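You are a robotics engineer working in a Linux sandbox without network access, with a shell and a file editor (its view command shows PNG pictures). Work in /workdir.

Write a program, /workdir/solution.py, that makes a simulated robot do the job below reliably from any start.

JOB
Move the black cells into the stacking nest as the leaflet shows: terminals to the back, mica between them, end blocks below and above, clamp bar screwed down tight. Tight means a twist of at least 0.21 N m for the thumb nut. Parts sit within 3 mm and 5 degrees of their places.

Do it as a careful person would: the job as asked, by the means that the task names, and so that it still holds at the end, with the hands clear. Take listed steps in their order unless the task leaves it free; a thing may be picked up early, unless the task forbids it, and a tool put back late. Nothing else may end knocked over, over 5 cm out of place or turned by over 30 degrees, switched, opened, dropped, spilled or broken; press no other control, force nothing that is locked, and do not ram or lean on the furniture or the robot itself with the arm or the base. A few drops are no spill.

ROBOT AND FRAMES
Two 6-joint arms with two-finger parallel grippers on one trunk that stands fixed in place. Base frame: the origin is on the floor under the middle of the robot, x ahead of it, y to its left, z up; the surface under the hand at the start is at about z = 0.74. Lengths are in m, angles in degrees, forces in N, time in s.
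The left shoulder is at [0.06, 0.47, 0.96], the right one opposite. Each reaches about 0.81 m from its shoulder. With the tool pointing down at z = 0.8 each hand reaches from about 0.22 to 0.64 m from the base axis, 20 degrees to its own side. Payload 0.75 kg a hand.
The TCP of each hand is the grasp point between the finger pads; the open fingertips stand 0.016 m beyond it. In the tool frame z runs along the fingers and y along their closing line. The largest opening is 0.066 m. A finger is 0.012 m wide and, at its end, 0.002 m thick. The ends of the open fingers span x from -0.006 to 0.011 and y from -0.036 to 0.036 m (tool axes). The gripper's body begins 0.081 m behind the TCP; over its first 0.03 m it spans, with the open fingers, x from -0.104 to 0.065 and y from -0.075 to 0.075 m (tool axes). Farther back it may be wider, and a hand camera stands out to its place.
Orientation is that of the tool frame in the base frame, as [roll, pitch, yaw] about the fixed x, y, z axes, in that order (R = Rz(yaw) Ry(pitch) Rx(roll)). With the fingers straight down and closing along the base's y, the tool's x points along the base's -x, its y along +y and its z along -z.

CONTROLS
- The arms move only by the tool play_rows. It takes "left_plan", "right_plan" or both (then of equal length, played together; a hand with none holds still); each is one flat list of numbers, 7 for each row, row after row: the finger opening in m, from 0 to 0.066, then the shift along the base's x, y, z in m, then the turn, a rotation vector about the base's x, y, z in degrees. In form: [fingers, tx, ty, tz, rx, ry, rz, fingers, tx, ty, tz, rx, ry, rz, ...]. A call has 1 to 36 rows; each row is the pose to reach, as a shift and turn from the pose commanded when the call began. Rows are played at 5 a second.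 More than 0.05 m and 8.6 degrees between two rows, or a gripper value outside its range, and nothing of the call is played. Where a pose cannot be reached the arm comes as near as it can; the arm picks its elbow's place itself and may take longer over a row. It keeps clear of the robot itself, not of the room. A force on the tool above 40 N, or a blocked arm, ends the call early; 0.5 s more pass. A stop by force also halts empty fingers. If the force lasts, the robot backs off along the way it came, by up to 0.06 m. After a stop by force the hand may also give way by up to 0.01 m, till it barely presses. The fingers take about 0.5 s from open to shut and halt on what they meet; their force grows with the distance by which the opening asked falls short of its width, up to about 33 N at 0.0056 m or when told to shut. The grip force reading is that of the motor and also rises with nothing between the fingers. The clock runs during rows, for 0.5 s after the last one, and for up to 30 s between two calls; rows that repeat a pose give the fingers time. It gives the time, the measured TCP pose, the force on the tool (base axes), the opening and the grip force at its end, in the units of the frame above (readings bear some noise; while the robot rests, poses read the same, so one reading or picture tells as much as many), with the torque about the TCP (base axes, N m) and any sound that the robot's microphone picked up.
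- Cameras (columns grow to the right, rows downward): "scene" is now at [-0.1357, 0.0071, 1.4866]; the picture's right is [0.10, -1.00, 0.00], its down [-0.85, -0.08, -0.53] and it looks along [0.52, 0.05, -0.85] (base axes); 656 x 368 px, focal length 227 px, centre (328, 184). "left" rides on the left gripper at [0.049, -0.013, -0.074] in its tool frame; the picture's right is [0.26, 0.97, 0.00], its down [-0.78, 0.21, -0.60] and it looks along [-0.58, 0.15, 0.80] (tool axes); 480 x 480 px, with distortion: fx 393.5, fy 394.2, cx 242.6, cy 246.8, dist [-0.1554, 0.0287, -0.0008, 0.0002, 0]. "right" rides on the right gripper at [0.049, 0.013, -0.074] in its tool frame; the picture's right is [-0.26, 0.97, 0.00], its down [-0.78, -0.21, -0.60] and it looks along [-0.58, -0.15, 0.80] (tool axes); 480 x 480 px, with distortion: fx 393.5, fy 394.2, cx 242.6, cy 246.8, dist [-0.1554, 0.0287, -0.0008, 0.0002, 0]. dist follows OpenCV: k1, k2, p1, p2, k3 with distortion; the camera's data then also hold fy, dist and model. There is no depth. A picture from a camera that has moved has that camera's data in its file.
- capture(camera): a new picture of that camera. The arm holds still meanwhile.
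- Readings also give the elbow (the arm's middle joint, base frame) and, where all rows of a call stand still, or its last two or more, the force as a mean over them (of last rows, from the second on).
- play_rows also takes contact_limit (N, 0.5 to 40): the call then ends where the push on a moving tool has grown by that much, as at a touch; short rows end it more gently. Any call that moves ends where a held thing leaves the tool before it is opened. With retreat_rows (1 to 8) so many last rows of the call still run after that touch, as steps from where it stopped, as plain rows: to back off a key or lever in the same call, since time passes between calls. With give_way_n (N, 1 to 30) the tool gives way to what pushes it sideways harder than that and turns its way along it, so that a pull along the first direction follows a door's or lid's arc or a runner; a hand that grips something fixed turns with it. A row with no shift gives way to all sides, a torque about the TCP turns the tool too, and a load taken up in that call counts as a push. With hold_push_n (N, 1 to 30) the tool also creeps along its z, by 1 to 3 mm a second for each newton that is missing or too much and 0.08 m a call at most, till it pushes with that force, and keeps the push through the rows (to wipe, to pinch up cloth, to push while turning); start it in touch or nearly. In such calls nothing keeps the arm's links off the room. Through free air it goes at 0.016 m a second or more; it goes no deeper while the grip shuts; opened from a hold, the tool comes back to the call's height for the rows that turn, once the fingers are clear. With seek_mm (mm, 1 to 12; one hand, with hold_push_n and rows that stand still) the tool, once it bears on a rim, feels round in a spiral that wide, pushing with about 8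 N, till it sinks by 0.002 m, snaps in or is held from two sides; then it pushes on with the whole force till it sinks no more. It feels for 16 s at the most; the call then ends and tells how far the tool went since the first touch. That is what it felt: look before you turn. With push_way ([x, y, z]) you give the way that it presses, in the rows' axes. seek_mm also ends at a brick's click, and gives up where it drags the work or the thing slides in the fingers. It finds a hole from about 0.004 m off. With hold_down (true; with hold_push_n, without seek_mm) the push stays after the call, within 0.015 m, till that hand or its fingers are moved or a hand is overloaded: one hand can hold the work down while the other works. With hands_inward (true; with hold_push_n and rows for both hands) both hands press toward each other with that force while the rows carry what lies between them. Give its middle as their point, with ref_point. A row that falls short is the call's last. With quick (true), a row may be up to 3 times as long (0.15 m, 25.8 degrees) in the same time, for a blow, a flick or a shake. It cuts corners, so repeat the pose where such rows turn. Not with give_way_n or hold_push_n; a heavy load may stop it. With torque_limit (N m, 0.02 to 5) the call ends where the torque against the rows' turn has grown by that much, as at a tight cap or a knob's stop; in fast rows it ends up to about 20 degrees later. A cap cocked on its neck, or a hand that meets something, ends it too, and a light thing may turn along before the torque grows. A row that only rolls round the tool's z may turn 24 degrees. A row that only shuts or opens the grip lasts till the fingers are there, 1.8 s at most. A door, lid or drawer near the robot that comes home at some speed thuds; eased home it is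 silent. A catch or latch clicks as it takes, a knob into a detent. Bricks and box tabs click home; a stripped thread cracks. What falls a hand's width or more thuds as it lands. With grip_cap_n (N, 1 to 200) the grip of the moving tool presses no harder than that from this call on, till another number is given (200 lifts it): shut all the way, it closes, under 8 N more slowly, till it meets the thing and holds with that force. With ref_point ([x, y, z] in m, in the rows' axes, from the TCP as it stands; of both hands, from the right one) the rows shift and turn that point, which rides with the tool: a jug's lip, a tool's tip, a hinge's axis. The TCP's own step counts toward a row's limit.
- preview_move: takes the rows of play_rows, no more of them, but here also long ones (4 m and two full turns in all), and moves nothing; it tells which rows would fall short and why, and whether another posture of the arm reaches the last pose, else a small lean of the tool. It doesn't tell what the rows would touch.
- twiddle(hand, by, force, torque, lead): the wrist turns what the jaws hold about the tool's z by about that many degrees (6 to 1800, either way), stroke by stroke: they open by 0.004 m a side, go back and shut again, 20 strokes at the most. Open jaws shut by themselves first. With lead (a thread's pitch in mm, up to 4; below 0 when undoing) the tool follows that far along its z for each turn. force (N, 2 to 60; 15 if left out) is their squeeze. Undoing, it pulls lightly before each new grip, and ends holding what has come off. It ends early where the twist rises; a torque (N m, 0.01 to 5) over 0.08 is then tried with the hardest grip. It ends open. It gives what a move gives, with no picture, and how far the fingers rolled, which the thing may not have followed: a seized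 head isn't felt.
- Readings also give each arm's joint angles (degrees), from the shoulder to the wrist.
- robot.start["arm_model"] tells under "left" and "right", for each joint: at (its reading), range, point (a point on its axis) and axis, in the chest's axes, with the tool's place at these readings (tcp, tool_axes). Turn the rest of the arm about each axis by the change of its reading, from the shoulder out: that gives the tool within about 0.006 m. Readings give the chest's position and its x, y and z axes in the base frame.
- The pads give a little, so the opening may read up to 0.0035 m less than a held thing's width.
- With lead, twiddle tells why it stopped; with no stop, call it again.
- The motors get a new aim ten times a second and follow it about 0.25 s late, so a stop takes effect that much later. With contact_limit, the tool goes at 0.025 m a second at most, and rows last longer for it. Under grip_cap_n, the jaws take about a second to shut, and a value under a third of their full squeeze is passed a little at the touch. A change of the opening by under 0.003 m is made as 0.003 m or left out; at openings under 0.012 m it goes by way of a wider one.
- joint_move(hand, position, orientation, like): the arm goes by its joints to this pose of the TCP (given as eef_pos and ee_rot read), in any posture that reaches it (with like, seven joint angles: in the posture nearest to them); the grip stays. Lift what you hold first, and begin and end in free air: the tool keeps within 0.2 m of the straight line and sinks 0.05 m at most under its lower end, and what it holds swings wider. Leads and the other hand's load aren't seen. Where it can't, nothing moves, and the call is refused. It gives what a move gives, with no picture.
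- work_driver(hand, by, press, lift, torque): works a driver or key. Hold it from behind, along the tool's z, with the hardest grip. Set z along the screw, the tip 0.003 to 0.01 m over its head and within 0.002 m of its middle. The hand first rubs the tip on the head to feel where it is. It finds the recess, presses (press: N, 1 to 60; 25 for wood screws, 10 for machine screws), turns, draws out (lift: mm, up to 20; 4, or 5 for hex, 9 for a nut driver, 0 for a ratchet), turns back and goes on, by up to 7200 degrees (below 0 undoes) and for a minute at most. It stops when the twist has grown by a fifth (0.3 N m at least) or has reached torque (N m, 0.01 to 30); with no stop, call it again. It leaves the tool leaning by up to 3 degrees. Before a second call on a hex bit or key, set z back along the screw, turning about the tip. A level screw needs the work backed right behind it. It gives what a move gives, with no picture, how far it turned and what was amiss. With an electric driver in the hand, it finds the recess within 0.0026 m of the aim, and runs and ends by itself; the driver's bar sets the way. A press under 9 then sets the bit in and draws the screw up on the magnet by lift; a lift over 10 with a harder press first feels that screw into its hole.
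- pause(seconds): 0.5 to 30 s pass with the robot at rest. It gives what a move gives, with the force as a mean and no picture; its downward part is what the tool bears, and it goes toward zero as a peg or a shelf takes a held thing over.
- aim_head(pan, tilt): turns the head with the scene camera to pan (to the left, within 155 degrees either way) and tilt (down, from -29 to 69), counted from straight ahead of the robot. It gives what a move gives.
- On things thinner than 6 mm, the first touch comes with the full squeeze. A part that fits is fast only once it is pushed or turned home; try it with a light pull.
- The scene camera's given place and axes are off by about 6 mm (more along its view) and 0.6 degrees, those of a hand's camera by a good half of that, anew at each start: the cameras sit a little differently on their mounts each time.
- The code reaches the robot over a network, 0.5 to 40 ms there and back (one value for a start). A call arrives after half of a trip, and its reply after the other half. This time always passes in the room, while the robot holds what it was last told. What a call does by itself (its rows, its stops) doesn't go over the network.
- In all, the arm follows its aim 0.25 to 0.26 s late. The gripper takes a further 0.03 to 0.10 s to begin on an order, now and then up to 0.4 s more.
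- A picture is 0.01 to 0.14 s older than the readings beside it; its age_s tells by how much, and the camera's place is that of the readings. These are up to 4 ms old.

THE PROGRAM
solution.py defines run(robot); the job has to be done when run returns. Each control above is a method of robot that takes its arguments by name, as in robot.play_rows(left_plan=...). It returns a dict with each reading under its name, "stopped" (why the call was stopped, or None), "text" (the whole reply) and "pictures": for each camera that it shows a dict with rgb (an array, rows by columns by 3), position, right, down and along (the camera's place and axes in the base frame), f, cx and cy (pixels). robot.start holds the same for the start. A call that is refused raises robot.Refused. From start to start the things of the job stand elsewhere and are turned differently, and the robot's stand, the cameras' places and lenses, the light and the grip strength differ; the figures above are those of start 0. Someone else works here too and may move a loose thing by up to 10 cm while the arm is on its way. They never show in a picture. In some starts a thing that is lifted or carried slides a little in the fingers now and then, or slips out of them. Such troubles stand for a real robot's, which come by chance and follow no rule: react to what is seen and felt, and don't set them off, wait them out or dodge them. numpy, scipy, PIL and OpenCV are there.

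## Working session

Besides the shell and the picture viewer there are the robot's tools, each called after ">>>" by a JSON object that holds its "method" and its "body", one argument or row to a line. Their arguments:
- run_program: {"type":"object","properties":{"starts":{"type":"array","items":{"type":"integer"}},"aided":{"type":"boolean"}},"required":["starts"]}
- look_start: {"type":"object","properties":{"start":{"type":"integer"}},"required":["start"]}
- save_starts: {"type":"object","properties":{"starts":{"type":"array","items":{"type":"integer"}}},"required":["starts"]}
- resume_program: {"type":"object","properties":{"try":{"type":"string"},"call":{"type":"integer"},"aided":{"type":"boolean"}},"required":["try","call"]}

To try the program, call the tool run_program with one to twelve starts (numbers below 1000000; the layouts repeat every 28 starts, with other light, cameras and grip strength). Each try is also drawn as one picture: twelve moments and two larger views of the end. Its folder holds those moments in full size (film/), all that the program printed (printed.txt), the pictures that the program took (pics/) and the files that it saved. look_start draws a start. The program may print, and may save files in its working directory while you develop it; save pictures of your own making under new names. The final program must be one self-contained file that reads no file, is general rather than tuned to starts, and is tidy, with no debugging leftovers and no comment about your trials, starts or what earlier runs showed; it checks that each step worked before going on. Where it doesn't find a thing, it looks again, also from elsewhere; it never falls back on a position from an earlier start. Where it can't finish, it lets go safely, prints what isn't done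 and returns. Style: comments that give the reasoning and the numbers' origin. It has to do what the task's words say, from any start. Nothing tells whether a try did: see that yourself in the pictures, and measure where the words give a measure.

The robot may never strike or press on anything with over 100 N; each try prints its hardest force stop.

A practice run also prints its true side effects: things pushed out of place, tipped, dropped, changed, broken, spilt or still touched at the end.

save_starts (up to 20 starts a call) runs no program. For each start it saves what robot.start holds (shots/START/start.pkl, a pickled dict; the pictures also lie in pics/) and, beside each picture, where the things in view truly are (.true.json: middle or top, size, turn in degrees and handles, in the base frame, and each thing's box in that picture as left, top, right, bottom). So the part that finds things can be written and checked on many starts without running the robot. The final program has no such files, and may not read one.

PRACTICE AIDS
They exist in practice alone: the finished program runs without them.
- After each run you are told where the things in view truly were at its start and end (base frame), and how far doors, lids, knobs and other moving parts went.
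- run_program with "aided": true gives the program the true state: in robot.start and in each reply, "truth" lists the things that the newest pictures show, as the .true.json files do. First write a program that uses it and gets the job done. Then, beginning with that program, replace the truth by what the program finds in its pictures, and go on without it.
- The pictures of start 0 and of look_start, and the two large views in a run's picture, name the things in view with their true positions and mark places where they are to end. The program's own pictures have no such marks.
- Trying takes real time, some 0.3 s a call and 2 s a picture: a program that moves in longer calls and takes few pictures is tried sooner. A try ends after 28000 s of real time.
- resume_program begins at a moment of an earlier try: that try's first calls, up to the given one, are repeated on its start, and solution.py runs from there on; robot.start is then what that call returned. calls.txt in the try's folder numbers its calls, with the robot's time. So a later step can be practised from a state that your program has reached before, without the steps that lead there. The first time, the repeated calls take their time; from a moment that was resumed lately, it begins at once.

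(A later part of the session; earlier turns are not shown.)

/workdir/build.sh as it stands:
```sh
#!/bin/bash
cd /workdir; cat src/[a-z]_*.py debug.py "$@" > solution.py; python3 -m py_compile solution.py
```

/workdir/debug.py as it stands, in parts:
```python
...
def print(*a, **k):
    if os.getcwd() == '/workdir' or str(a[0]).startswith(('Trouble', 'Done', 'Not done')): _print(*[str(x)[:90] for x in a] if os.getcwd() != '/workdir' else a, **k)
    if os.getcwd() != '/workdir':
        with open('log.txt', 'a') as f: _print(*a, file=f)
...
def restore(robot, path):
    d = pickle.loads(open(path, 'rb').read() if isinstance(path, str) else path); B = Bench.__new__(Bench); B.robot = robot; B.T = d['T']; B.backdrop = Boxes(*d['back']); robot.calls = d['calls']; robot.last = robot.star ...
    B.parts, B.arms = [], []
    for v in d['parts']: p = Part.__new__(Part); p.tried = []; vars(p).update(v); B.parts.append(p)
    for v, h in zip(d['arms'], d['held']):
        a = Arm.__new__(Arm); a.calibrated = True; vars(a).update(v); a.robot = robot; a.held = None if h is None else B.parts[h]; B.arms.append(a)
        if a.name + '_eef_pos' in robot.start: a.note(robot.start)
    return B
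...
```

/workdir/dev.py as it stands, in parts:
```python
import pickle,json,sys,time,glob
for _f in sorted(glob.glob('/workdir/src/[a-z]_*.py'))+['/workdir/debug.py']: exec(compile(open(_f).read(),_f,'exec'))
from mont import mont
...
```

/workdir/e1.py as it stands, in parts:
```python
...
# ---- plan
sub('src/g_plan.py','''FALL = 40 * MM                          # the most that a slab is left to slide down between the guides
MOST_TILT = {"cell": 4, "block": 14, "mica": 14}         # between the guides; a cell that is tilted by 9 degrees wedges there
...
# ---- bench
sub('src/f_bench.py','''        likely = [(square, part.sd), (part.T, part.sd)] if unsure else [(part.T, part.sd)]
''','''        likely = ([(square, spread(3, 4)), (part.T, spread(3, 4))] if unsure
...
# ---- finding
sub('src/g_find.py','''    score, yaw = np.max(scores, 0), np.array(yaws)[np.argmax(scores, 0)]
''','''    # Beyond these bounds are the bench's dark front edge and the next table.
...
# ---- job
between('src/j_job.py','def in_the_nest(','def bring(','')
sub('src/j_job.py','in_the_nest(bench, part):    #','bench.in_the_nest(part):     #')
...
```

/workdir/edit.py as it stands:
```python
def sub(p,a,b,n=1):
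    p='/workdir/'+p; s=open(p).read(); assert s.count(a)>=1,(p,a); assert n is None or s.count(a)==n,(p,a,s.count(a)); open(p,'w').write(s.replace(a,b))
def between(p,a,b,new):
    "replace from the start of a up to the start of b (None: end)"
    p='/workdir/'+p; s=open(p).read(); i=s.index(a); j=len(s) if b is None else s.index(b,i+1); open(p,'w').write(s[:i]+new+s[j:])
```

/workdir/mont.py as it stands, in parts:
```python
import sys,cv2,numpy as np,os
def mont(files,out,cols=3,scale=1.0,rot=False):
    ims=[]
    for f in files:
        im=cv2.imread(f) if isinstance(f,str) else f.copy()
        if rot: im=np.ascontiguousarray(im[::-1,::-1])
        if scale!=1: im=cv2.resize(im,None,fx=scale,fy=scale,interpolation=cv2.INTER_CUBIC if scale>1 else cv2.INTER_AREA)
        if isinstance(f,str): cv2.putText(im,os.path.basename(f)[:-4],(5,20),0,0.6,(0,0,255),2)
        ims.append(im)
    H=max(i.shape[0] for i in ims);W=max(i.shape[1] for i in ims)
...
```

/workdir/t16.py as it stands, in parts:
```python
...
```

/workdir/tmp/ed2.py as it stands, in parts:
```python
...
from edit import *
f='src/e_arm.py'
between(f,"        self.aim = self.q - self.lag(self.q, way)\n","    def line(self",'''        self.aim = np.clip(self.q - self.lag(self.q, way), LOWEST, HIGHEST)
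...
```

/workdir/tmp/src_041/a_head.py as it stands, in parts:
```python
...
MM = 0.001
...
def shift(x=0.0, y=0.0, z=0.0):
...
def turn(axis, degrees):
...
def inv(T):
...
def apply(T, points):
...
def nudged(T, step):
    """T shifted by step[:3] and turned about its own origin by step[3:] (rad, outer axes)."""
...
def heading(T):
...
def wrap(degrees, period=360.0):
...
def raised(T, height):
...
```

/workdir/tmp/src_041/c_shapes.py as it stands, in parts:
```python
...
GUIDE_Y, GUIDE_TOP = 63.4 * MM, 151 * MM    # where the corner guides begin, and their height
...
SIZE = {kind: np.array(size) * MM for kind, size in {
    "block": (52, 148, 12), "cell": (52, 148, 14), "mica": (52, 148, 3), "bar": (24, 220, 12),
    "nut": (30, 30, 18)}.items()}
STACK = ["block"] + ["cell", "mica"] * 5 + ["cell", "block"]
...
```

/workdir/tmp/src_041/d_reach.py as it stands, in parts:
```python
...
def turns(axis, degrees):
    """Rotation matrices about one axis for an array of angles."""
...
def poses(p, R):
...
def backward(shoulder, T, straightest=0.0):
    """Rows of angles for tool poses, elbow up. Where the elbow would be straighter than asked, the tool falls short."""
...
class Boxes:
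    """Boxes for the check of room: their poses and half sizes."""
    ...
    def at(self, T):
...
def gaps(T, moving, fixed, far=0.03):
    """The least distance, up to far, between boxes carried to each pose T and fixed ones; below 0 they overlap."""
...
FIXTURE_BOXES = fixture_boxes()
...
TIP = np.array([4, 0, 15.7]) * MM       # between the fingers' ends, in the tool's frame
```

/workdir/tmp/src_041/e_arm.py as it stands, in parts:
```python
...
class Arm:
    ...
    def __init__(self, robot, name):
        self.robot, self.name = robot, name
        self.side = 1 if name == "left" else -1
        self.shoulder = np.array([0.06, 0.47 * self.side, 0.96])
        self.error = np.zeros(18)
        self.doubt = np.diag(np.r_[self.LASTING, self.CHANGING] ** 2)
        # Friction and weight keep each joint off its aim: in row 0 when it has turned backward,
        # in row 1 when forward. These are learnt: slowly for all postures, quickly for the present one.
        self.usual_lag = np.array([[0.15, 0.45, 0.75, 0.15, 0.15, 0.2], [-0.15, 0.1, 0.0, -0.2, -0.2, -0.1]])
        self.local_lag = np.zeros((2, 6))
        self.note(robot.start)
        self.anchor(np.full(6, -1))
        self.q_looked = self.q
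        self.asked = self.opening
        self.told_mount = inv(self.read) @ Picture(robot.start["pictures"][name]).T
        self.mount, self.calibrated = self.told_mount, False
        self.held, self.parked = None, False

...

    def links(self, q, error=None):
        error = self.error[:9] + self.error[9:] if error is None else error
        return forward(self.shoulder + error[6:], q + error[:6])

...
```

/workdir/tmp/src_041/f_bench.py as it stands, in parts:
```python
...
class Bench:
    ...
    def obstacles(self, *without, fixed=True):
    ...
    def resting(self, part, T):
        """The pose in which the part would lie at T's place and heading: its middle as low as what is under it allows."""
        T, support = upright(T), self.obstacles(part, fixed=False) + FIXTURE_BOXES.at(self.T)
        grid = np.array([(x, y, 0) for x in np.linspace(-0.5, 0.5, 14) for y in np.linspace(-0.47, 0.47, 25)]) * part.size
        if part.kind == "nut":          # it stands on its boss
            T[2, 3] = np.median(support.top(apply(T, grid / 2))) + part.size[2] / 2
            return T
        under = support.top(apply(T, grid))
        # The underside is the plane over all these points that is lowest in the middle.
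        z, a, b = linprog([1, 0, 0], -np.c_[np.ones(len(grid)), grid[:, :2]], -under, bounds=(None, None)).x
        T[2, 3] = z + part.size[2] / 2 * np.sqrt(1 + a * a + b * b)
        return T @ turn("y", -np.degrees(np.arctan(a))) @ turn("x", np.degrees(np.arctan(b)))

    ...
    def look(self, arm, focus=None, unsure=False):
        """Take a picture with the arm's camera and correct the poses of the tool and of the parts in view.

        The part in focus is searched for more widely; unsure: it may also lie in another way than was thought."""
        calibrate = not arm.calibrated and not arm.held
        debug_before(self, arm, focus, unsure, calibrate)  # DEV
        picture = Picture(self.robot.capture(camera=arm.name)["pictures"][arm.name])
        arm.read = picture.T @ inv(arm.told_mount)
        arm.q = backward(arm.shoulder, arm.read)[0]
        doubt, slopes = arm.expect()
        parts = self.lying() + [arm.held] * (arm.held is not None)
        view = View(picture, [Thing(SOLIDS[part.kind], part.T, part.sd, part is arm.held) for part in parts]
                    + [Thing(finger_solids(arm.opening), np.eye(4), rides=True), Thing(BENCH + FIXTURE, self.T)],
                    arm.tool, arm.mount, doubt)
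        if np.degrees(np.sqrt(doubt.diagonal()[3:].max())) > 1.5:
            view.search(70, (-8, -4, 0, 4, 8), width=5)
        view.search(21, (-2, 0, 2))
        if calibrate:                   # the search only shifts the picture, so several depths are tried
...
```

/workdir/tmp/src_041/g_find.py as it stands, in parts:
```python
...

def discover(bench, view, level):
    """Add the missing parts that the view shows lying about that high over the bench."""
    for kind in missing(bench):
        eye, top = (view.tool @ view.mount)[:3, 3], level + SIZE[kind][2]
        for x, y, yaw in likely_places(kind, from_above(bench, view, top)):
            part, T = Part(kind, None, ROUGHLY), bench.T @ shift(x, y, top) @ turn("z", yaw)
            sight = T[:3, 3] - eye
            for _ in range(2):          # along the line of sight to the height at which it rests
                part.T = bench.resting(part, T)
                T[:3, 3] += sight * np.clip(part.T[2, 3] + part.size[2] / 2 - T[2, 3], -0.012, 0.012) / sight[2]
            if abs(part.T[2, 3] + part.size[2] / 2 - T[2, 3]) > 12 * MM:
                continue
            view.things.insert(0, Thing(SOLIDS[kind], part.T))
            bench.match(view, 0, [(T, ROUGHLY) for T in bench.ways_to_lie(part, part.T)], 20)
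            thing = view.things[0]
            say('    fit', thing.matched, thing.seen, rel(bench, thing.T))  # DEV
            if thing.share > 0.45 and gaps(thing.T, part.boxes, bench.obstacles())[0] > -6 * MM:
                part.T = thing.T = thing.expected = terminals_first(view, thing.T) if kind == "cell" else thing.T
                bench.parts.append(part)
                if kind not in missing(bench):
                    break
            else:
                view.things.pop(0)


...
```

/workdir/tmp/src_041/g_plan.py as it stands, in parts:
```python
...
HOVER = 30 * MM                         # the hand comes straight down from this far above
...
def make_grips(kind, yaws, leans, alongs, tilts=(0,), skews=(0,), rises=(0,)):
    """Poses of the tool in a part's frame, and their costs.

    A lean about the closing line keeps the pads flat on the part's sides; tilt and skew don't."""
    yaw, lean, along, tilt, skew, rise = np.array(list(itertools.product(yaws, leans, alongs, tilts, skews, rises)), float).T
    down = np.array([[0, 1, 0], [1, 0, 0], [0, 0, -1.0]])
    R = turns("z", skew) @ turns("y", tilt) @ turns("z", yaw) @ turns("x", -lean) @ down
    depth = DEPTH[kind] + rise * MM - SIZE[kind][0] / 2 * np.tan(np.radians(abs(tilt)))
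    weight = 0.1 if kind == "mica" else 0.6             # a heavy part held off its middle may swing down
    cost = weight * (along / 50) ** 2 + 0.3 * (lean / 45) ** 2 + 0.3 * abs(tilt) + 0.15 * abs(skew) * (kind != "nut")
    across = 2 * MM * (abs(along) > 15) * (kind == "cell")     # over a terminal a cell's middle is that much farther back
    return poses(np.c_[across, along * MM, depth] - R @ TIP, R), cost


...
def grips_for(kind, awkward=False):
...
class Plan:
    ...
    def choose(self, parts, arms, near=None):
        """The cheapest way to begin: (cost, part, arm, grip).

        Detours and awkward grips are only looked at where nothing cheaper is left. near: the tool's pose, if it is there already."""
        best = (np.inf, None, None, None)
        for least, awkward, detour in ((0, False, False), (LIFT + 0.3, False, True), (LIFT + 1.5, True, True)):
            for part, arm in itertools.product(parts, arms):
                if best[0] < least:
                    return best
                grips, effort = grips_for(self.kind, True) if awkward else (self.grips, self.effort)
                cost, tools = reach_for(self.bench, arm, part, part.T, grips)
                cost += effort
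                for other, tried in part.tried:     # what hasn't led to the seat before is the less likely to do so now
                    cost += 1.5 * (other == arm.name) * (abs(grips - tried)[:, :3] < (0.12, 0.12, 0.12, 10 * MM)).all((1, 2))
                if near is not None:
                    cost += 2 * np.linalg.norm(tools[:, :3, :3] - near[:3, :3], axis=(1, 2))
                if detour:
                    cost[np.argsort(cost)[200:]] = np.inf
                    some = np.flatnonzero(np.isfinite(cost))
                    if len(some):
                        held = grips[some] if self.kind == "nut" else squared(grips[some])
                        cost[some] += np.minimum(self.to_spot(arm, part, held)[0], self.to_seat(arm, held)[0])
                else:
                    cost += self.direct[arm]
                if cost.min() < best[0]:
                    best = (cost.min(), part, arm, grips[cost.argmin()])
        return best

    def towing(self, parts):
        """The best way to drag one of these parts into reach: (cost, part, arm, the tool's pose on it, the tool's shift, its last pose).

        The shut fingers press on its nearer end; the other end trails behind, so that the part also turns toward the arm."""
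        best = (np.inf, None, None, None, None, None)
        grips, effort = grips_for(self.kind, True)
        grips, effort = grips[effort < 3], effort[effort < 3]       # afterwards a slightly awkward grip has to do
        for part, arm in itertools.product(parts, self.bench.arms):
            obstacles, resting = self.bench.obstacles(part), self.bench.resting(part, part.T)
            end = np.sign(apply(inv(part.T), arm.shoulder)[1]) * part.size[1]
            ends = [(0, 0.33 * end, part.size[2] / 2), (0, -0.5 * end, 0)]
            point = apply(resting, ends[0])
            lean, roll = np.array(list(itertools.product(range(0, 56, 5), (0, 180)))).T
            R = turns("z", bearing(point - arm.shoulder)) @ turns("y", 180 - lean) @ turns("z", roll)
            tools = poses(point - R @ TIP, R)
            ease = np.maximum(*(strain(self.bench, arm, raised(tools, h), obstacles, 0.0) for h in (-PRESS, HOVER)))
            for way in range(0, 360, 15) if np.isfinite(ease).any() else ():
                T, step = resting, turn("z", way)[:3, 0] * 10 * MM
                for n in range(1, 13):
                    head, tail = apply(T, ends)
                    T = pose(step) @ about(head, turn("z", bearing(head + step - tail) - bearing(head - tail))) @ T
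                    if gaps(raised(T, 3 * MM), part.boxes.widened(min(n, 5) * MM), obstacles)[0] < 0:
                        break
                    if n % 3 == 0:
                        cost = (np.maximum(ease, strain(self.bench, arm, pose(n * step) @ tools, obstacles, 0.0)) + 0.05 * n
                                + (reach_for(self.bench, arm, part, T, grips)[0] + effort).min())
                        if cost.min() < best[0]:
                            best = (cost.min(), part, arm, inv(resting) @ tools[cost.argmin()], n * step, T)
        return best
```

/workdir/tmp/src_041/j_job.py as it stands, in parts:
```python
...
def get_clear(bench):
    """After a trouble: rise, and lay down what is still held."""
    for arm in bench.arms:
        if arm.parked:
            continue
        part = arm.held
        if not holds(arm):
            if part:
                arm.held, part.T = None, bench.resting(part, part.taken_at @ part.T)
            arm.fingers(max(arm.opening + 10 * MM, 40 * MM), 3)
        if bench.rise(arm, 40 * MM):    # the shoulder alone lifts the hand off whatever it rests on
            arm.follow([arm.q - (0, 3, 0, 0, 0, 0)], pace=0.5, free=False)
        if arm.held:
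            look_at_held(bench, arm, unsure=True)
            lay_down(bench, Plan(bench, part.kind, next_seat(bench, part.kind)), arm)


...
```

```bash
cd /workdir && cat > e2.py <<'EOF'
from edit import *
# 1: slabs between the guides
sub('src/f_bench.py', '''        grid = np.array([(x, y, 0) for x in np.linspace(-0.5, 0.5, 14)''', '''        x, y, z = apply(inv(self.T), T[:3, 3])
        askew = wrap(heading(T) - heading(self.T), 180)
        if part.kind in STACK and abs(x) < 15 * MM and abs(y) < 20 * MM and abs(askew) < 12 and z < GUIDE_TOP:
            T = self.T @ shift(z=z) @ turn("z", heading(T) - heading(self.T) - askew)       # the guides hold it in the middle
        grid = np.array([(x, y, 0) for x in np.linspace(-0.5, 0.5, 14)''')
sub('src/j_job.py', '''            if part:
                arm.held, part.T = None, bench.resting(part, part.taken_at @ part.T)''', '''            if part:                    # a move stops where the part leaves the hand, so it is first looked for under it
                arm.held, part.T = None, bench.resting(part, raised(arm.tool @ part.T, -HOVER))''')
# 2: room for a found part
sub('src/g_find.py', '''def discover(bench, view, level):''', '''def can_lie(bench, part, T):
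    """Whether there is room for the part at T. The backdrop's boxes are ample, so only its middle has to be clear of them."""
    return (gaps(T, part.boxes, bench.obstacles(part, fixed=False) + FIXTURE_BOXES.at(bench.T))[0] > -6 * MM
            and gaps(T, Boxes(np.eye(4), [10 * MM] * 3), bench.backdrop.at(bench.T))[0] > 0)


def discover(bench, view, level):''')
sub('src/g_find.py', '''gaps(thing.T, part.boxes, bench.obstacles())[0] > -6 * MM:''', '''can_lie(bench, part, thing.T):''')
# 3: skewed grips
sub('src/g_plan.py', '''    return poses(np.c_[across, along * MM, depth] - R @ TIP, R), cost''', '''    if kind != "nut":                   # fingers that both lean and are skewed are to be centred where they pass its top
        fingers = (turns("z", skew + yaw) @ turns("x", -lean) @ down)[:, :, 2]
        across = across - min(8 * MM, SIZE[kind][2]) * fingers[:, 0] / fingers[:, 2]
    return poses(np.c_[across, along * MM, depth] - R @ TIP, R), cost''')
# 4: towing nuts
sub('src/g_plan.py', '''        grips, effort = grips_for(self.kind, True)
        grips, effort = grips[effort < 3]''', '''        oblong = self.kind != "nut"
        grips, effort = grips_for(self.kind, oblong)
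        grips, effort = grips[effort < 3]''')
sub('src/g_plan.py', '''(0, 0.33 * end, part.size[2] / 2)''', '''(0, 0.33 * end * oblong, part.size[2] / 2)''')
# 5: the camera's told place
sub('src/f_bench.py', '''        arm.read = picture.T @ inv(arm.told_mount)
        arm.q = backward(arm.shoulder, arm.read)[0]
''', '''        arm.note_picture(picture)
''')
sub('src/e_arm.py', '''    def links(self, q, error=None):''', '''    def note_picture(self, picture):
        """Take the readings from the camera's given pose, as the arm creeps on a little after a call's reply.

        The camera's given place on the tool is a mean, because each pair of readings bears some noise."""
        self.pictures += 1
        step = between(self.told_mount, inv(self.read) @ picture.T)
        self.told_mount = nudged(self.told_mount, step / min(self.pictures, 20))
        self.read = picture.T @ inv(self.told_mount)
        self.q = backward(self.shoulder, self.read)[0]

    def links(self, q, error=None):''')
sub('src/e_arm.py', '''        self.mount, self.calibrated = self.told_mount, False''', '''        self.mount, self.calibrated, self.pictures = self.told_mount, False, 0''')
sub('debug.py', "a.calibrated = True; ", "a.calibrated = True; a.pictures = 2; ")
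EOF
python3 e2.py && python3 t16.py | cut -c1-230 && cat t9.py
```

```text
041_start141 0 76 mean [ 0.    0.39  0.38  0.05  0.01 -0.03] sd [0.3  0.27 0.2  0.04 0.03 0.03] max [0.91 0.91 0.79] caught 0
041_start141 1 94 mean [ 0.65 -1.01 -0.15  0.    0.13  0.03] sd [0.36 0.49 0.17 0.08 0.06 0.02] max [1.6  1.59 1.04] caught 0
041_start143 0 145 mean [ 0.65  0.1   0.    0.    0.05 -0.03] sd [0.27 0.47 0.17 0.07 0.05 0.04] max [1.12 1.11 0.41] caught 7
041_start143 1 96 mean [-0.29 -0.17  1.22  0.13  0.16 -0.03] sd [0.25 0.47 0.18 0.06 0.05 0.04] max [0.73 1.45 2.23] caught 7
041_start148 0 91 mean [-0.45  0.16 -0.34 -0.14  0.13 -0.02] sd [0.19 0.45 0.17 0.03 0.05 0.04] max [1.05 0.83 0.93] caught 1
041_start148 1 74 mean [ 0.08  0.81 -0.03 -0.2  -0.07 -0.01] sd [0.21 0.22 0.22 0.04 0.04 0.03] max [1.47 1.38 0.47] caught 1
041_start152 0 234 mean [-0.59  0.3  -0.3  -0.1  -0.07 -0.02] sd [0.52 0.39 0.17 0.05 0.09 0.04] max [1.62 1.42 0.83] caught 0
041_start152 1 97 mean [ 1.   -1.51 -2.93 -0.15  0.06  0.  ] sd [0.54 0.47 0.17 0.04 0.06 0.04] max [2.06 2.26 3.41] caught 0
041_start153 0 202 mean [ 0.87 -0.35  0.39 -0.11  0.1  -0.06] sd [0.25 0.53 0.14 0.05 0.12 0.04] max [1.85 1.15 0.98] caught 8
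041_start153 1 36 mean [-0.94 -0.88  0.26 -0.17 -0.11 -0.05] sd [0.41 0.21 0.28 0.05 0.04 0.02] max [1.54 1.25 0.72] caught 8
041_start154 0 147 mean [ 0.88  1.24  0.14 -0.21  0.1   0.04] sd [0.34 0.26 0.27 0.04 0.04 0.04] max [1.43 1.81 0.83] caught 8
041_start154 1 285 mean [ 0.85 -1.59  0.28  0.13  0.04  0.01] sd [0.46 0.29 0.22 0.04 0.04 0.03] max [1.53 2.19 0.81] caught 8
041_start155 0 105 mean [ 0.36 -0.7  -0.19 -0.   -0.01  0.01] sd [0.23 0.55 0.13 0.07 0.04 0.03] max [1.15 1.21 0.55] caught 2
041_start155 1 105 mean [-1.41 -0.83 -0.13  0.04  0.02  0.03] sd [0.43 0.33 0.25 0.04 0.03 0.04] max [2.03 1.29 0.76] caught 2
041_start157 0 77 mean [-0.12  0.14 -0.06 -0.17 -0.04 -0.01] sd [0.22 0.21 0.13 0.04 0.04 0.03] max [0.66 0.45 0.36] caught 0
041_start157 1 52 mean [ 0.24 -0.55  0.23  0.1   0.05  0.02] sd [0.18 0.16 0.24 0.04 0.03 0.03] max [0.82 0.94 0.65] caught 0
041_start158 0 124 mean [ 0.23  0.74  0.07 -0.27  0.1  -0.07] sd [0.78 0.22 0.22 0.05 0.1  0.03] max [1.27 1.42 0.8 ] caught 5
041_start158 1 67 mean [ 0.58 -0.03  0.37 -0.11 -0.16  0.04] sd [0.6  0.19 0.19 0.04 0.05 0.04] max [1.4  1.33 0.96] caught 5
041_start160 0 119 mean [-0.47  0.05 -0.17  0.05  0.   -0.04] sd [0.23 0.47 0.14 0.09 0.07 0.04] max [0.93 0.95 0.52] caught 1
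041_start160 1 55 mean [0.73 0.19 0.88 0.27 0.05 0.01] sd [0.24 0.21 0.22 0.06 0.04 0.02] max [1.47 1.17 1.42] caught 1
041_start164 0 189 mean [ 0.13  0.59 -0.15 -0.11 -0.03  0.03] sd [0.27 0.24 0.21 0.04 0.03 0.03] max [1.45 1.1  0.59] caught 0
041_start164 1 169 mean [-0.07  0.94  0.56 -0.11 -0.04 -0.  ] sd [0.38 0.3  0.18 0.04 0.03 0.04] max [0.96 1.46 1.09] caught 0
041_start166 0 183 mean [ 0.06 -0.85 -0.25  0.05  0.02  0.06] sd [0.32 0.26 0.22 0.05 0.04 0.04] max [1.14 1.33 0.73] caught 8
041_start166 1 51 mean [ 0.64  0.86  0.22  0.02 -0.07  0.01] sd [0.45 0.34 0.31 0.06 0.04 0.04] max [1.25 1.35 0.68] caught 8
from dev import *
for ck in ('runs/039_start71/ck459.pkl','runs/039_start87/ck524.pkl','runs/039_start87/ck777.pkl'):
    B=restore(Replay(None),ck)
    part=B.loose('block')[0]; print(rel(B,part.T))
    t0=time.time(); plan=Plan(B,'block',next_seat(B,'block')); c=plan.choose([part],B.arms); print(c[0], c[3] is not None and describe(np.eye(4),c[3]), time.time()-t0)
    t0=time.time(); c,p,a,touch,way,T=plan.towing([part]); print(c,a.name,describe(np.eye(4),touch),way*1000,rel(B,T),a.angles(part.T@touch), time.time()-t0)
```

```bash
cd /workdir && cat > t17.py <<'EOF'
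from dev import *
np.set_printoptions(precision=2)
for yaw in (0,180):
  for lean in (-45,45):
    for skew in (-20,20):
        G=make_grips('block',[yaw],[lean],[0],[0],[skew])[0][0]
        tip=apply(G,TIP); a=G[:3,2]; s=(0.004-tip[2])/a[2]
        print(yaw,lean,skew,'tip',tip*1000,'at +4mm',(tip+a*s)*1000)
EOF
python3 t17.py; cat t13.py; grep -n -E "candidate block|fit .*\[(2[01][0-9])" runs/041_start152/log.txt | head -20; grep -n CHECKPOINT runs/041_start152/log.txt | head -40;  grep -n CHECKPOINT runs/041_start164/log.txt | head -8
```

```text
0 -45 -20 tip [ 2.74  0.   -4.  ] at +4mm [ 0.   -7.52  4.  ]
0 -45 20 tip [-2.74  0.   -4.  ] at +4mm [ 0.   -7.52  4.  ]
0 45 -20 tip [-2.74  0.   -4.  ] at +4mm [0.   7.52 4.  ]
0 45 20 tip [ 2.74  0.   -4.  ] at +4mm [0.   7.52 4.  ]
180 -45 -20 tip [-2.74  0.   -4.  ] at +4mm [-0.    7.52  4.  ]
180 -45 20 tip [ 2.74  0.   -4.  ] at +4mm [0.   7.52 4.  ]
180 45 -20 tip [ 2.74  0.   -4.  ] at +4mm [ 0.   -7.52  4.  ]
180 45 20 tip [-2.74  0.   -4.  ] at +4mm [-0.   -7.52  4.  ]
from dev import *
import sys
def run_(ck):
    B=restore(Replay(None),ck)
    for a in B.arms: a.error[:]=0
    nut=[p for p in B.loose('nut') if rel(B,p.T)[0]>0][0]; print(ck,rel(B,nut.T), B.T[:3,3]*1000)
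    obs=B.obstacles(nut); grips,effort=grips_for('nut',True); g0,e0=grips_for('nut')
    az,lean,roll=np.array(list(itertools.product(range(-30,31,6),range(20,66,3),range(0,360,15)))).T
    print('    '+' '.join(f'{y:4d}' for y in range(150,-151,-20)))
    for x in range(205,84,-15):
        row=[]
        for y in range(150,-151,-20):
            nut.T=B.T@shift(x*MM,y*MM,9*MM)
            if gaps(raised(nut.T,MM),nut.boxes,obs)[0]<0: row.append('   #'); continue
            c=min((reach_for(B,a,nut,nut.T,g0)[0]+e0).min() for a in B.arms)
            if not np.isfinite(c): c=min((reach_for(B,a,nut,nut.T,grips)[0]+effort).min() for a in B.arms)
            if np.isfinite(c): row.append(f'{c:4.1f}'); continue
            top=apply(nut.T,(0,0,0.009)); t=np.inf
            for arm in B.arms:
                R=turns('z',bearing(top-arm.shoulder)+az)@turns('y',180-lean)@turns('z',roll)
                t=min(t,strain(B,arm,poses(top-R@TIP,R),obs,0.0).min())
            row.append('   t' if np.isfinite(t) else '   .')
        print(f'{x:3d}',' '.join(row),flush=True)
run_(sys.argv[1])
23:      candidate block [-148. -210.] 0 0.81
25:      candidate block [ 134. -240.] 0 0.71
55:      candidate block [-148. -210.] 0 0.83
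57:      candidate block [ 134. -240.] 0 0.71
340:      candidate block [ 143. -237.] 0 0.82
596:      candidate block [ 200. -210.] 140 0.78
597:        fit 25 35 [210.7, -212.2, 6.1, 0.0, -0.1, 140.0]
598:      candidate block [ 314. -450.] 85 0.4
600:      candidate block [293. 234.] 110 0.36
602:      candidate block [ 269. -489.] 175 0.35
604:      candidate block [332. 201.] 5 0.35
606:      candidate block [ 332. -498.] 5 0.29
608:      candidate block [140. 453.] 95 0.56
609:      candidate block [ -7. 498.] 135 0.51
610:      candidate block [  80. -186.] 135 0.49
611:      candidate block [ 326. -285.] 0 0.49
612:      candidate block [ 122. -447.] 175 0.34
613:      candidate block [89. 90.] 15 0.32
614:      candidate block [119. 435.] 95 0.58
615:      candidate block [-13. 489.] 135 0.57
72:CHECKPOINT 0 call 18 t=41.4,49.4 cpu=12
92:CHECKPOINT 0 call 41 t=87.6,54.6 cpu=16
114:CHECKPOINT 0 call 64 t=121.3,54.6 cpu=20
138:CHECKPOINT 1 call 86 t=165.8,54.6 cpu=32
161:CHECKPOINT 2 call 108 t=203.9,54.6 cpu=41
201:CHECKPOINT 3 call 147 t=299.7,255.4 cpu=62
226:CHECKPOINT 4 call 173 t=345.0,255.4 cpu=71
269:CHECKPOINT 5 call 219 t=431.0,394.6 cpu=90
292:CHECKPOINT 6 call 243 t=476.4,394.6 cpu=99
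349:CHECKPOINT 6 call 297 t=574.9,583.2 cpu=117
372:CHECKPOINT 7 call 319 t=627.1,593.5 cpu=126
397:CHECKPOINT 8 call 345 t=669.1,593.5 cpu=134
437:CHECKPOINT 9 call 387 t=746.8,713.0 cpu=150
460:CHECKPOINT 10 call 409 t=785.9,713.0 cpu=160
500:CHECKPOINT 11 call 455 t=864.5,829.4 cpu=175
524:CHECKPOINT 12 call 479 t=903.0,829.4 cpu=182
562:CHECKPOINT 12 call 519 t=957.3,962.0 cpu=190
786:CHECKPOINT 12 call 571 t=1050.2,1070.5 cpu=217
992:CHECKPOINT 12 call 604 t=1139.4,1160.1 cpu=238
1186:CHECKPOINT 12 call 635 t=1229.5,1242.8 cpu=257
1376:CHECKPOINT 12 call 666 t=1310.9,1324.5 cpu=276
1583:CHECKPOINT 12 call 693 t=1372.0,1391.9 cpu=296
1775:CHECKPOINT 12 call 730 t=1481.9,1495.5 cpu=316
1982:CHECKPOINT 12 call 757 t=1544.7,1565.3 cpu=338
2175:CHECKPOINT 12 call 788 t=1636.3,1650.3 cpu=359
2319:CHECKPOINT 12 call 817 t=1720.5,1729.8 cpu=374
2367:CHECKPOINT 13 call 876 t=1820.2,1779.3 cpu=392
2401:CHECKPOINT 14 call 916 t=1863.1,1779.3 cpu=399
2430:CHECKPOINT 15 call 945 t=1897.9,1779.3 cpu=407
2471:CHECKPOINT 15 call 1052 t=2164.9,1779.3 cpu=411
2496:CHECKPOINT 16 call 1081 t=2206.4,1779.3 cpu=419
2537:CHECKPOINT 16 call 1210 t=2532.2,1779.3 cpu=426
70:CHECKPOINT 0 call 13 t=37.3,29.8 cpu=12
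94:CHECKPOINT 1 call 39 t=51.7,99.8 cpu=29
120:CHECKPOINT 2 call 71 t=177.8,131.0 cpu=63
145:CHECKPOINT 3 call 95 t=206.6,250.8 cpu=94
167:CHECKPOINT 4 call 119 t=317.8,279.4 cpu=125
248:CHECKPOINT 4 call 184 t=448.4,466.2 cpu=173
275:CHECKPOINT 5 call 214 t=448.4,526.4 cpu=198
297:CHECKPOINT 6 call 236 t=587.7,551.1 cpu=225
```

```bash
cd /workdir && cat > ex36.py <<'EOF'
RESUME='/workdir/runs/041_start164/ck119.pkl'
def STOP(B): return sum(p.placed for p in B.parts) >= 6 or max(a.reply['t'] for a in B.arms) > 1000
Bench.__init__ = lambda s, r: None
EOF
./build.sh ex36.py && sed -n 167,200p runs/041_start164/log.txt | cut -c1-200
```

```text
CHECKPOINT 4 call 119 t=317.8,279.4 cpu=125
  look34 c122 right fix 296/395 d=[-0.3  0.4 -0.2  0.2  0.2 -0. ] | 160/160 d=[-0.2  1.3  0.3 -0.1  0.2  0. ]
    take mica right lean12.0 tilt0.0 yaw180.0 x0.0 al-24.0 d-4.0 off [ 2.4  0.7 30.   0.5  1.7  0.2]
  look35 c126 right fix 265/379 d=[-0.1  0.  -0.4  0.1 -0.   0. ] | 169/169 d=[ 0.1  0.2 -0.1  0.1 -0.   0. ]
    take mica right lean12.0 tilt0.0 yaw180.0 x-0.0 al-24.0 d-4.0 off [ 2.7  0.6 18.5  0.   0.1  0. ]
  look36 c130 right fix 265/384 d=[ 0.1  0.2  0.2  0.  -0.  -0. ] | 167/167 d=[ 0.   0.1  0.   0.   0.  -0. ]
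    take mica right lean12.0 tilt0.0 yaw180.0 x-0.0 al-24.0 d-4.0 off [ 2.3  0.6 20.2  0.1  0.2  0.3]
  look37 c132 right fix 269/387 d=[-0.  -0.1 -0.1 -0.  -0.   0. ] | 168/168 d=[ 0.   0.1 -0.  -0.  -0.   0. ]
    take mica right lean12.0 tilt0.0 yaw180.0 x0.0 al-24.0 d-4.0 off [ 1.4  0.2 20.6  0.   0.1  0.1]
    at grip [ 2.3  0.5  0.6  0.  -0.5 -0.1] touch False F[-1.4, 0.0, 0.6] T[0.0, -0.06, 0.02] 
    opening 0.0508 32.7
  look38 c138 right fix 259/318 d=[-0.1  0.2 -0.3  0.1  0.  -0. ] | 157/157 d=[ 0.8  0.2 -0.5 -0.1 -0.  -0.7]
    held lean12.0 tilt-0.0 yaw179.3 x-0.1 al-22.6 d-3.7 at [-57.2, -380.9, 45.8, -0.1, 0.4, 0.3] 0.0508
    to seat 3.8 [-14.   8. -14.   0.   0.] fall 25
  look39 c140 right fix 136/147 d=[ 1.5 -0.5  3.   0.1 -0.3 -0.1] | 145/157 d=[ 0.1  0.  -0.1  0.   0.  -0. ]
    held lean12.0 tilt-0.0 yaw179.3 x-0.1 al-22.5 d-3.7 at [-2.9, 2.1, 184.8, 7.8, -14.0, -1.7] 0.0508
  look40 c143 right fix 132/138 d=[-0.  -0.2  0.6 -0.  -0.  -0. ] | 171/172 d=[ 0.1  0.   0.  -0.  -0.1 -0. ]
    held lean12.0 tilt-0.0 yaw179.3 x-0.1 al-22.4 d-3.7 at [-2.0, 1.7, 171.3, 7.9, -13.7, -1.8] 0.0508
  look41 c145 right fix 135/139 d=[-0.1 -0.1  0.3 -0.  -0.   0. ] | 152/153 d=[-0.  0. -0.  0.  0.  0.]
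    held lean12.0 tilt-0.0 yaw179.3 x-0.0 al-22.4 d-3.7 at [-1.7, 1.6, 172.0, 8.0, -13.6, -1.8] 0.0508
  look42 c147 right fix 138/143 d=[-0.  -0.1  0.2 -0.  -0.  -0. ] | 153/153 d=[-0. -0.  0. -0.  0.  0.]
    held lean12.0 tilt-0.0 yaw179.3 x-0.0 al-22.4 d-3.7 at [-1.5, 1.5, 172.2, 8.0, -13.6, -1.8] 0.0508
    STOP F[-5.4, -5.0, -1.1] T[0.09, -0.08, -0.01] stopped in row 8 (right hand): the held thing left the tool; the commanded pose is now the measured one
  look43 c150 right fix 199/243 d=[-0.3 -0.2 -0.9  0.1 -0.1 -0.2] | 25/68 d=[-1.6  0.9  1.9 -5.1 -3.6  6.2]
    held lean12.0 tilt-0.0 yaw179.3 x-0.0 al-22.4 d-3.7 at [1.2, 0.3, 132.5, 5.1, -13.9, -1.5] 0.0
Trouble: the mica has slipped out
      head cell [-0.3, -0.4, 40.1, -0.1, -3.0, -0.0] 11 13
      head cell [0.2, 0.0, 56.5, 0.8, -2.3, -0.3] 24 66
      head cell [-7.4, 380.2, 23.1, 0.1, 1.3, 0.1] 62 73
      head cell [82.4, 207.6, 22.9, 0.0, 1.7, 0.4] 33 39
      head cell [-7.8, 207.0, 22.5, -0.5, -1.9, 180.0] 53 56
      head cell [80.3, 378.8, 25.0, 1.7, -1.1, -180.0] 47 56
      head mica [49.4, -216.8, 11.8, 0.1, -0.7, 178.3] 44 44
      head mica [-55.9, -382.5, 11.5, 0.0, 0.0, -0.0] 3 45
```

>>> {"method": "resume_program", "body": {
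  "try": "041_start164",
  "call": 119
}}

```text
start 164: the program ran to its end; ended at 442 s after 46 calls; force stops 0; side effects: none; picture: runs/042_start164/film.png
truly, at the start (base frame, m): end block middle [0.363, -0.142, 0.754], turned -92.0 degrees; black cell middle [0.435, 0.207, 0.763], turned -90.0 degrees; mica strip middle [0.386, -0.325, 0.751], turned -90.0 degrees; black cell middle [0.521, 0.207, 0.763], turned 90.0 degrees; mica strip middle [0.472, -0.212, 0.751], turned -91.0 degrees; black cell middle [0.615, 0.207, 0.763], turned -90.0 degrees; mica strip middle [0.472, -0.382, 0.751], turned -90.0 degrees; black cell middle [0.435, 0.38, 0.763], turned -90.0 degrees; mica strip middle [0.579, -0.216, 0.751], turned -92.0 degrees; black cell middle [0.525, 0.38, 0.763], turned -90.0 degrees; mica strip middle [0.552, -0.382, 0.751], turned -87.0 degrees; black cell middle [0.611, 0.38, 0.763], turned 90.0 degrees; end block middle [0.654, -0.207, 0.756], turned -91.0 degrees; clamp bar middle [0.423, 0.0, 0.746], turned -90.0 degrees; thumb nut middle [0.352, 0.12, 0.749], turned -173.0 degrees; thumb nut middle [0.359, 0.029, 0.749], turned -36.0 degrees
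truly, at the end (base frame, m): end block middle [0.53, 0.0, 0.768], turned 90.0 degrees; black cell middle [0.532, 0.0, 0.798], turned -90.0 degrees; mica strip middle [0.53, 0.0, 0.789], turned 90.0 degrees; black cell middle [0.521, 0.207, 0.763], turned 90.0 degrees; mica strip middle [0.472, -0.212, 0.751], turned -91.0 degrees; black cell middle [0.615, 0.207, 0.763], turned -90.0 degrees; mica strip middle [0.53, 0.0, 0.806], turned -90.0 degrees; black cell middle [0.533, -0.001, 0.781], turned -90.0 degrees; mica strip middle [0.579, -0.216, 0.751], turned -92.0 degrees; black cell middle [0.532, 0.0, 0.815], turned -90.0 degrees; mica strip middle [0.552, -0.382, 0.751], turned -87.0 degrees; black cell middle [0.611, 0.38, 0.763], turned 90.0 degrees; end block middle [0.654, -0.207, 0.756], turned -91.0 degrees; clamp bar middle [0.423, 0.0, 0.746], turned -90.0 degrees; thumb nut middle [0.352, 0.12, 0.749], turned -173.0 degrees; thumb nut middle [0.359, 0.029, 0.749], turned -36.0 degrees
Not done: the nuts aren't both tight. A cell isn't in place. A mica isn't in place. A bloc
```

```bash
cd /workdir && cut -c1-200 runs/042_start164/log.txt | head -70; cat ex33.py ex34.py
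```

```text
CHECKPOINT 4 call 119 t=317.8,317.8 cpu=0
  look0 c122 right fix 288/389 d=[-0.9  0.7 -0.5  0.2  0.3  0. ] | 160/160 d=[-0.2  1.3  0.2 -0.1  0.2  0. ]
    take mica right lean12.0 tilt0.0 yaw180.0 x-0.0 al-24.0 d-4.0 off [ 2.3  0.2 29.6  0.4  1.6  0.4]
  look1 c124 right fix 255/365 d=[ 0.1  0.3 -0.1  0.1  0.   0. ] | 168/168 d=[ 0.2  0.2 -0.1  0.1  0.1  0. ]
    take mica right lean12.0 tilt0.0 yaw180.0 x0.0 al-24.0 d-4.0 off [ 0.2  0.5 19.   0.2  0.3  0.1]
    at grip [-1.   0.4 -0.2  0.1  0.4 -0. ] touch False F[-0.1, 0.1, 1.5] T[-0.01, 0.15, 0.05] 
    opening 0.0508 33.0
  look2 c128 right fix 267/319 d=[-0.2  0.  -0.6  0.   0.  -0. ] | 157/159 d=[ 0.5 -0.3 -0.3  0.9  0.   0.4]
    held lean12.1 tilt-0.8 yaw-179.4 x-0.2 al-23.3 d-4.6 at [-56.2, -382.2, 46.7, -0.2, -0.4, -0.7] 0.0508
    to seat 3.9 [-14.   4. -14.   0.   0.] fall 21
  look3 c130 right fix 121/124 d=[ 0.9  0.5  1.1  0.3 -0.2 -0.1] | 174/176 d=[ 0.1  0.  -0.  -0.1 -0.  -0.1]
    held lean12.1 tilt-0.7 yaw-179.5 x-0.2 al-23.2 d-4.6 at [-0.1, 0.9, 177.5, 3.8, -14.0, -0.8] 0.0508
  look4 c134 right fix 131/132 d=[-0.1  0.2 -0.3  0.   0.  -0. ] | 176/177 d=[ 0.   0.  -0.  -0.  -0.1  0. ]
    held lean12.1 tilt-0.7 yaw-179.5 x-0.1 al-23.1 d-4.6 at [-1.2, 0.7, 166.8, 4.0, -13.5, -1.0] 0.0508
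      lower [-0.1 -0.4 -0.6  0.1 -0.1  0.1] F[1.4, 1.6, 1.8] T[-0.09, 0.12, 0.09] 
  look5 c136 right fix 233/270 d=[-0.5 -0.9  1.1 -0.  -0.2 -0.1] | 151/152 d=[ 0.5  0.1  1.6 -0.3  3.1 -0.3]
    held lean15.2 tilt-0.4 yaw-179.8 x-0.1 al-22.7 d-4.2 at [-0.7, -1.2, 129.1, -0.6, -14.0, -0.3] 0.0508
    entered 16 12 [-0.7 -1.4 -1.4 -3.1 -0.  -0.5]
      lower [ 0.3  0.2 -0.1 -0.1 -0.1  0.2] F[-3.3, -3.2, 0.8] T[0.06, -0.04, 0.04] 
    release [-0.6, -1.3, 85.7, -3.3, -13.9, 0.7] F[-3.3, -3.2, 0.8] T[0.06, -0.04, 0.04]  room [7.3] [ 45.   69.8  27.6  -3.   64.3 -49.5]
  look6 c140 right fix 552/673 d=[-0.   0.7 -0.7  0.1  0.1 -0. ] | 84/84 d=[ 0.1  0.1 -0.1  0.4  0.1 -0.4]
    rests [0.1, 0.1, 66.4, 0.4, 0.1, -0.4] 0.94
CHECKPOINT 5 call 141 t=341.6,376.8 cpu=25
  look7 c144 left fix 80/110 d=[-1.7 -0.6 -1.9 -0.   0.3 -0. ] | 323/366 d=[-0.8 -0.7 -2.2 -0.1 -4.   0. ]
    take cell left lean-25.0 tilt0.0 yaw180.0 x-0.0 al-0.0 d-4.0 off [ 2.6  1.  32.8  0.1  5.4  0.1]
  look8 c147 left fix 63/91 d=[ 0.1 -0.5  0.4 -0.  -0.1 -0.1] | 311/391 d=[ 0.2 -0.5 -0.2 -0.1 -0.2  0. ]
    take cell left lean-25.0 tilt0.0 yaw180.0 x-0.0 al-0.0 d-4.0 off [ 0.8  1.  21.2  0.2  0.2  0.1]
    at grip [ 0.9  1.2  0.1 -0.2 -0.3 -0.1] touch False F[-0.1, -0.1, 0.5] T[-0.08, 0.05, -0.05] 
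    opening 0.0521 33.1
  look9 c151 left fix 47/50 d=[-0.2 -0.2 -0.3  0.  -0.  -0.1] | 399/488 d=[-0.5 -0.  -0.2 -0.9 -0.1 -0.5]
    held lean-25.3 tilt1.0 yaw180.0 x0.0 al0.7 d-4.1 at [-9.9, 379.8, 51.8, 0.1, -2.8, 0.0] 0.0521
    to seat 4.1 [-3.  -8.  -4.5  0.   0. ] fall 29
  look10 c153 left fix 139/155 d=[ 0.9 -0.1  1.1  0.  -0.2  0.2] | 369/466 d=[-0.  -0.   0.   0.  -0.1  0. ]
    held lean-25.4 tilt1.0 yaw180.0 x0.0 al0.7 d-4.1 at [-1.2, -1.2, 178.9, -7.2, -2.5, 0.4] 0.0521
  look11 c157 left fix 143/160 d=[ 0.3  0.1 -0.1  0.1 -0.   0. ] | 378/470 d=[ 0.  0.  0.  0. -0. -0.]
    held lean-25.4 tilt0.9 yaw180.0 x0.0 al0.7 d-4.1 at [-0.4, -0.4, 173.5, -7.8, -2.8, 0.1] 0.0521
      lower [ 1.3  1.  -3.   0.4  0.1  0.2] F[-7.6, 5.4, -3.3] T[-0.05, -0.03, 0.02] 
  look12 c159 left fix 192/220 d=[-0.5 -0.2  1.2 -0.1 -0.  -0.2] | 312/375 d=[ 0.  -0.  -0.2 -0.   0.1 -0. ]
    held lean-25.3 tilt1.0 yaw180.0 x0.0 al0.6 d-4.3 at [0.7, 0.1, 130.7, -5.1, -3.3, 0.3] 0.0521
    entered 19 17 [ 0.7  0.6 -1.4  0.2  0.2 -0. ]
      lower [-1.4 -0.2 -1.2  0.1  0.2  0. ] F[-3.3, 1.9, -1.2] T[0.02, 0.08, -0.01] 
    release [-0.6, 0.4, 103.0, -1.1, -4.1, 0.1] F[-3.3, 1.9, -1.2] T[0.02, 0.08, -0.01]  room [6.5] [ -39.2   69.4   27.9  -19.4   62.6 -125.4]
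  look13 c163 left fix 570/658 d=[ 0.3 -0.  -0.2 -0.   0.   0. ] | 305/325 d=[ 0.5 -0.1 -1.4  0.7 -3.   0.3]
    rests [0.5, -0.1, 73.6, 0.7, -3.0, 0.3] 0.92
CHECKPOINT 6 call 164 t=435.6,398.3 cpu=49
Not done: the nuts aren't both tight. A cell isn't in place. A mica isn't in place. A block isn't in place. A bar isn't in place. A nut isn't in place.
_R = {1098.8: '030_start57/ck473', 1185.3: '030_start82/ck575', 1016.0: '030_start62/ck555'}
_restore = restore
def restore(robot, path):
    t = min(_R, key=lambda t: abs(t - robot.start['t'])); say('resume', _R[t], robot.start['t'])
    return _restore(robot, f'/workdir/runs/{_R[t]}.pkl')
RESUME = True
_once = []
def STOP(B):
    nuts = [p for p in B.parts if p.kind == 'nut']
    if all(p.tight for p in nuts) and not _once:
        _once.append(1); first = max(nuts, key=lambda p: p.T[1, 3]); first.tight = False; say('RETIGHTEN')
    return False
Bench.__init__ = lambda s, r: None
_twist, _k = twist, [0]
class Enough(Exception): pass
def twist(arm, path, twists=None):
    _k[0] += 1
    def yaw():
        r = arm.robot.capture(camera=arm.name); TT = r['truth']; TT = TT['things'] if isinstance(TT, dict) else TT
        return [t['yaw'] for t in TT if t['name'] == 'thumb nut' and t['centre'][2] > 0.85]
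    if _k[0] < 17: return _twist(arm, path, twists)
    P = np.vstack([arm.q, path])
    def regrip(i):
        arm.fingers(NUT_JAWS, 2)
        j = np.linalg.norm(P - arm.q, axis=1).argmin()
        arm.follow(P[np.linspace(j, i, abs(i - j) + 1).astype(int)])
        arm.settle(arm.links(P[i])[0][0], spread([1.2, 1.2, 2.2], 2), pace=0.5)
        arm.fingers(0.0, 3)
    def go(i, j, per_row, tag):
        g = apply(arm.tool, TIP); sg = int(j > i)
        n = int(np.ceil(abs(j - i) * 6 / per_row)); goals = np.array([np.interp(np.linspace(i, j, n + 1)[1:], np.arange(len(P)), c) for c in P.T]).T
        aims = [q - arm.lag(q, (q > p).astype(int)) for p, q in zip(np.vstack([P[int(i)], goals]), goals)]; aims.append(aims[-1])
        start = forward(arm.shoulder, arm.aim)[0][0]
        rows = [np.r_[0, between(start, T) / spread(1000, 1)] for T in forward(arm.shoulder, np.array(aims))[0]]
        arm.note(arm.robot.play_rows(**{arm.name + '_plan': np.ravel(rows).tolist()}, quick=per_row > 7.5)); arm.aim = aims[-1]
        if arm.reply['stopped']: arm.anchor(np.full(6, -1))
        say('GO', tag, i, j, per_row, yaw(), force(arm), (apply(arm.tool, TIP) - g) * 1000)
    def reset():
        for _ in range(4):
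            regrip(12); go(12, 5, 6, 'undo')
            if yaw()[0] > -120: break
    go(0, 11, 6, 'approach')
    for per_row in (2, 7, 14, 22):
        for _ in range(4):
            regrip(3); go(3, 13, per_row, 'pass')
        if per_row == 2:
            regrip(3); go(3, 4.5, 2, 'load')
            for _ in range(2): arm.note(arm.robot.pause(seconds=20)); say('GO hold', yaw(), force(arm))
        reset()
    arm.fingers(NUT_JAWS, 2); raise Enough
_run = run
def run(robot):
    try: _run(robot)
    except Enough: pass
_R = {1098.8: '030_start57/ck473', 1185.3: '030_start82/ck575', 1016.0: '030_start62/ck555'}
_restore = restore
def restore(robot, path):
    t = min(_R, key=lambda t: abs(t - robot.start['t'])); say('resume', _R[t], robot.start['t'])
    return _restore(robot, f'/workdir/runs/{_R[t]}.pkl')
RESUME = True
_once = []
def STOP(B):
    nuts = [p for p in B.parts if p.kind == 'nut']
    if all(p.tight for p in nuts) and not _once:
        _once.append(1); first = max(nuts, key=lambda p: p.T[1, 3]); first.tight = False; say('RETIGHTEN')
    return False
Bench.__init__ = lambda s, r: None
_twist, _k = twist, [0]
class Enough(Exception): pass
def twist(arm, path, twists=None):
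    _k[0] += 1
    def yaw():
        r = arm.robot.capture(camera=arm.name); TT = r['truth']; TT = TT['things'] if isinstance(TT, dict) else TT
        return [t['yaw'] for t in TT if t['name'] == 'thumb nut' and t['centre'][2] > 0.85]
    if _k[0] < 17: return _twist(arm, path, twists)
    P = np.vstack([arm.q, path])
    def regrip(i):
        arm.fingers(NUT_JAWS, 2)
        j = np.linalg.norm(P - arm.q, axis=1).argmin()
        arm.follow(P[np.linspace(j, i, abs(i - j) + 1).astype(int)])
        arm.settle(arm.links(P[i])[0][0], spread([1.2, 1.2, 2.2], 2), pace=0.5)
        arm.fingers(0.0, 3)
    def go(i, j, per_row, tag, **kw):
        g = apply(arm.tool, TIP); sg = int(j > i)
        n = int(np.ceil(abs(j - i) * 6 / per_row)); goals = np.array([np.interp(np.linspace(i, j, n + 1)[1:], np.arange(len(P)), c) for c in P.T]).T
        aims = [q - arm.lag(q, (q > p).astype(int)) for p, q in zip(np.vstack([P[int(i)], goals]), goals)]; aims.append(aims[-1])
        start = forward(arm.shoulder, arm.aim)[0][0]
        rows = [np.r_[0, between(start, T) / spread(1000, 1)] for T in forward(arm.shoulder, np.array(aims))[0]]
        arm.note(arm.robot.play_rows(**{arm.name + '_plan': np.ravel(rows).tolist()}, quick=per_row > 7.5, **kw)); arm.aim = aims[-1]
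        f = force(arm)[:70]
        if arm.reply['stopped']: arm.anchor(np.full(6, -1))
        say('GO', tag, i, j, per_row, kw, yaw(), f, (apply(arm.tool, TIP) - g) * 1000)
    def reset():
        for _ in range(4):
            regrip(12); go(12, 5, 6, 'undo')
            if yaw()[0] > -120: break
    go(0, 11, 6, 'approach')
    for i0 in (1, 9):
        for L in (0.03, 0.06, 0.09, 0.12, 0.15, 0.18, 0.21, 0.24, 0.27, 0.31):
            regrip(i0); go(i0, i0 + 5.5, 1, 'limit', torque_limit=L)
        if i0 == 1: reset()
    arm.fingers(NUT_JAWS, 2); raise Enough
_run = run
def run(robot):
    try: _run(robot)
    except Enough: pass
```

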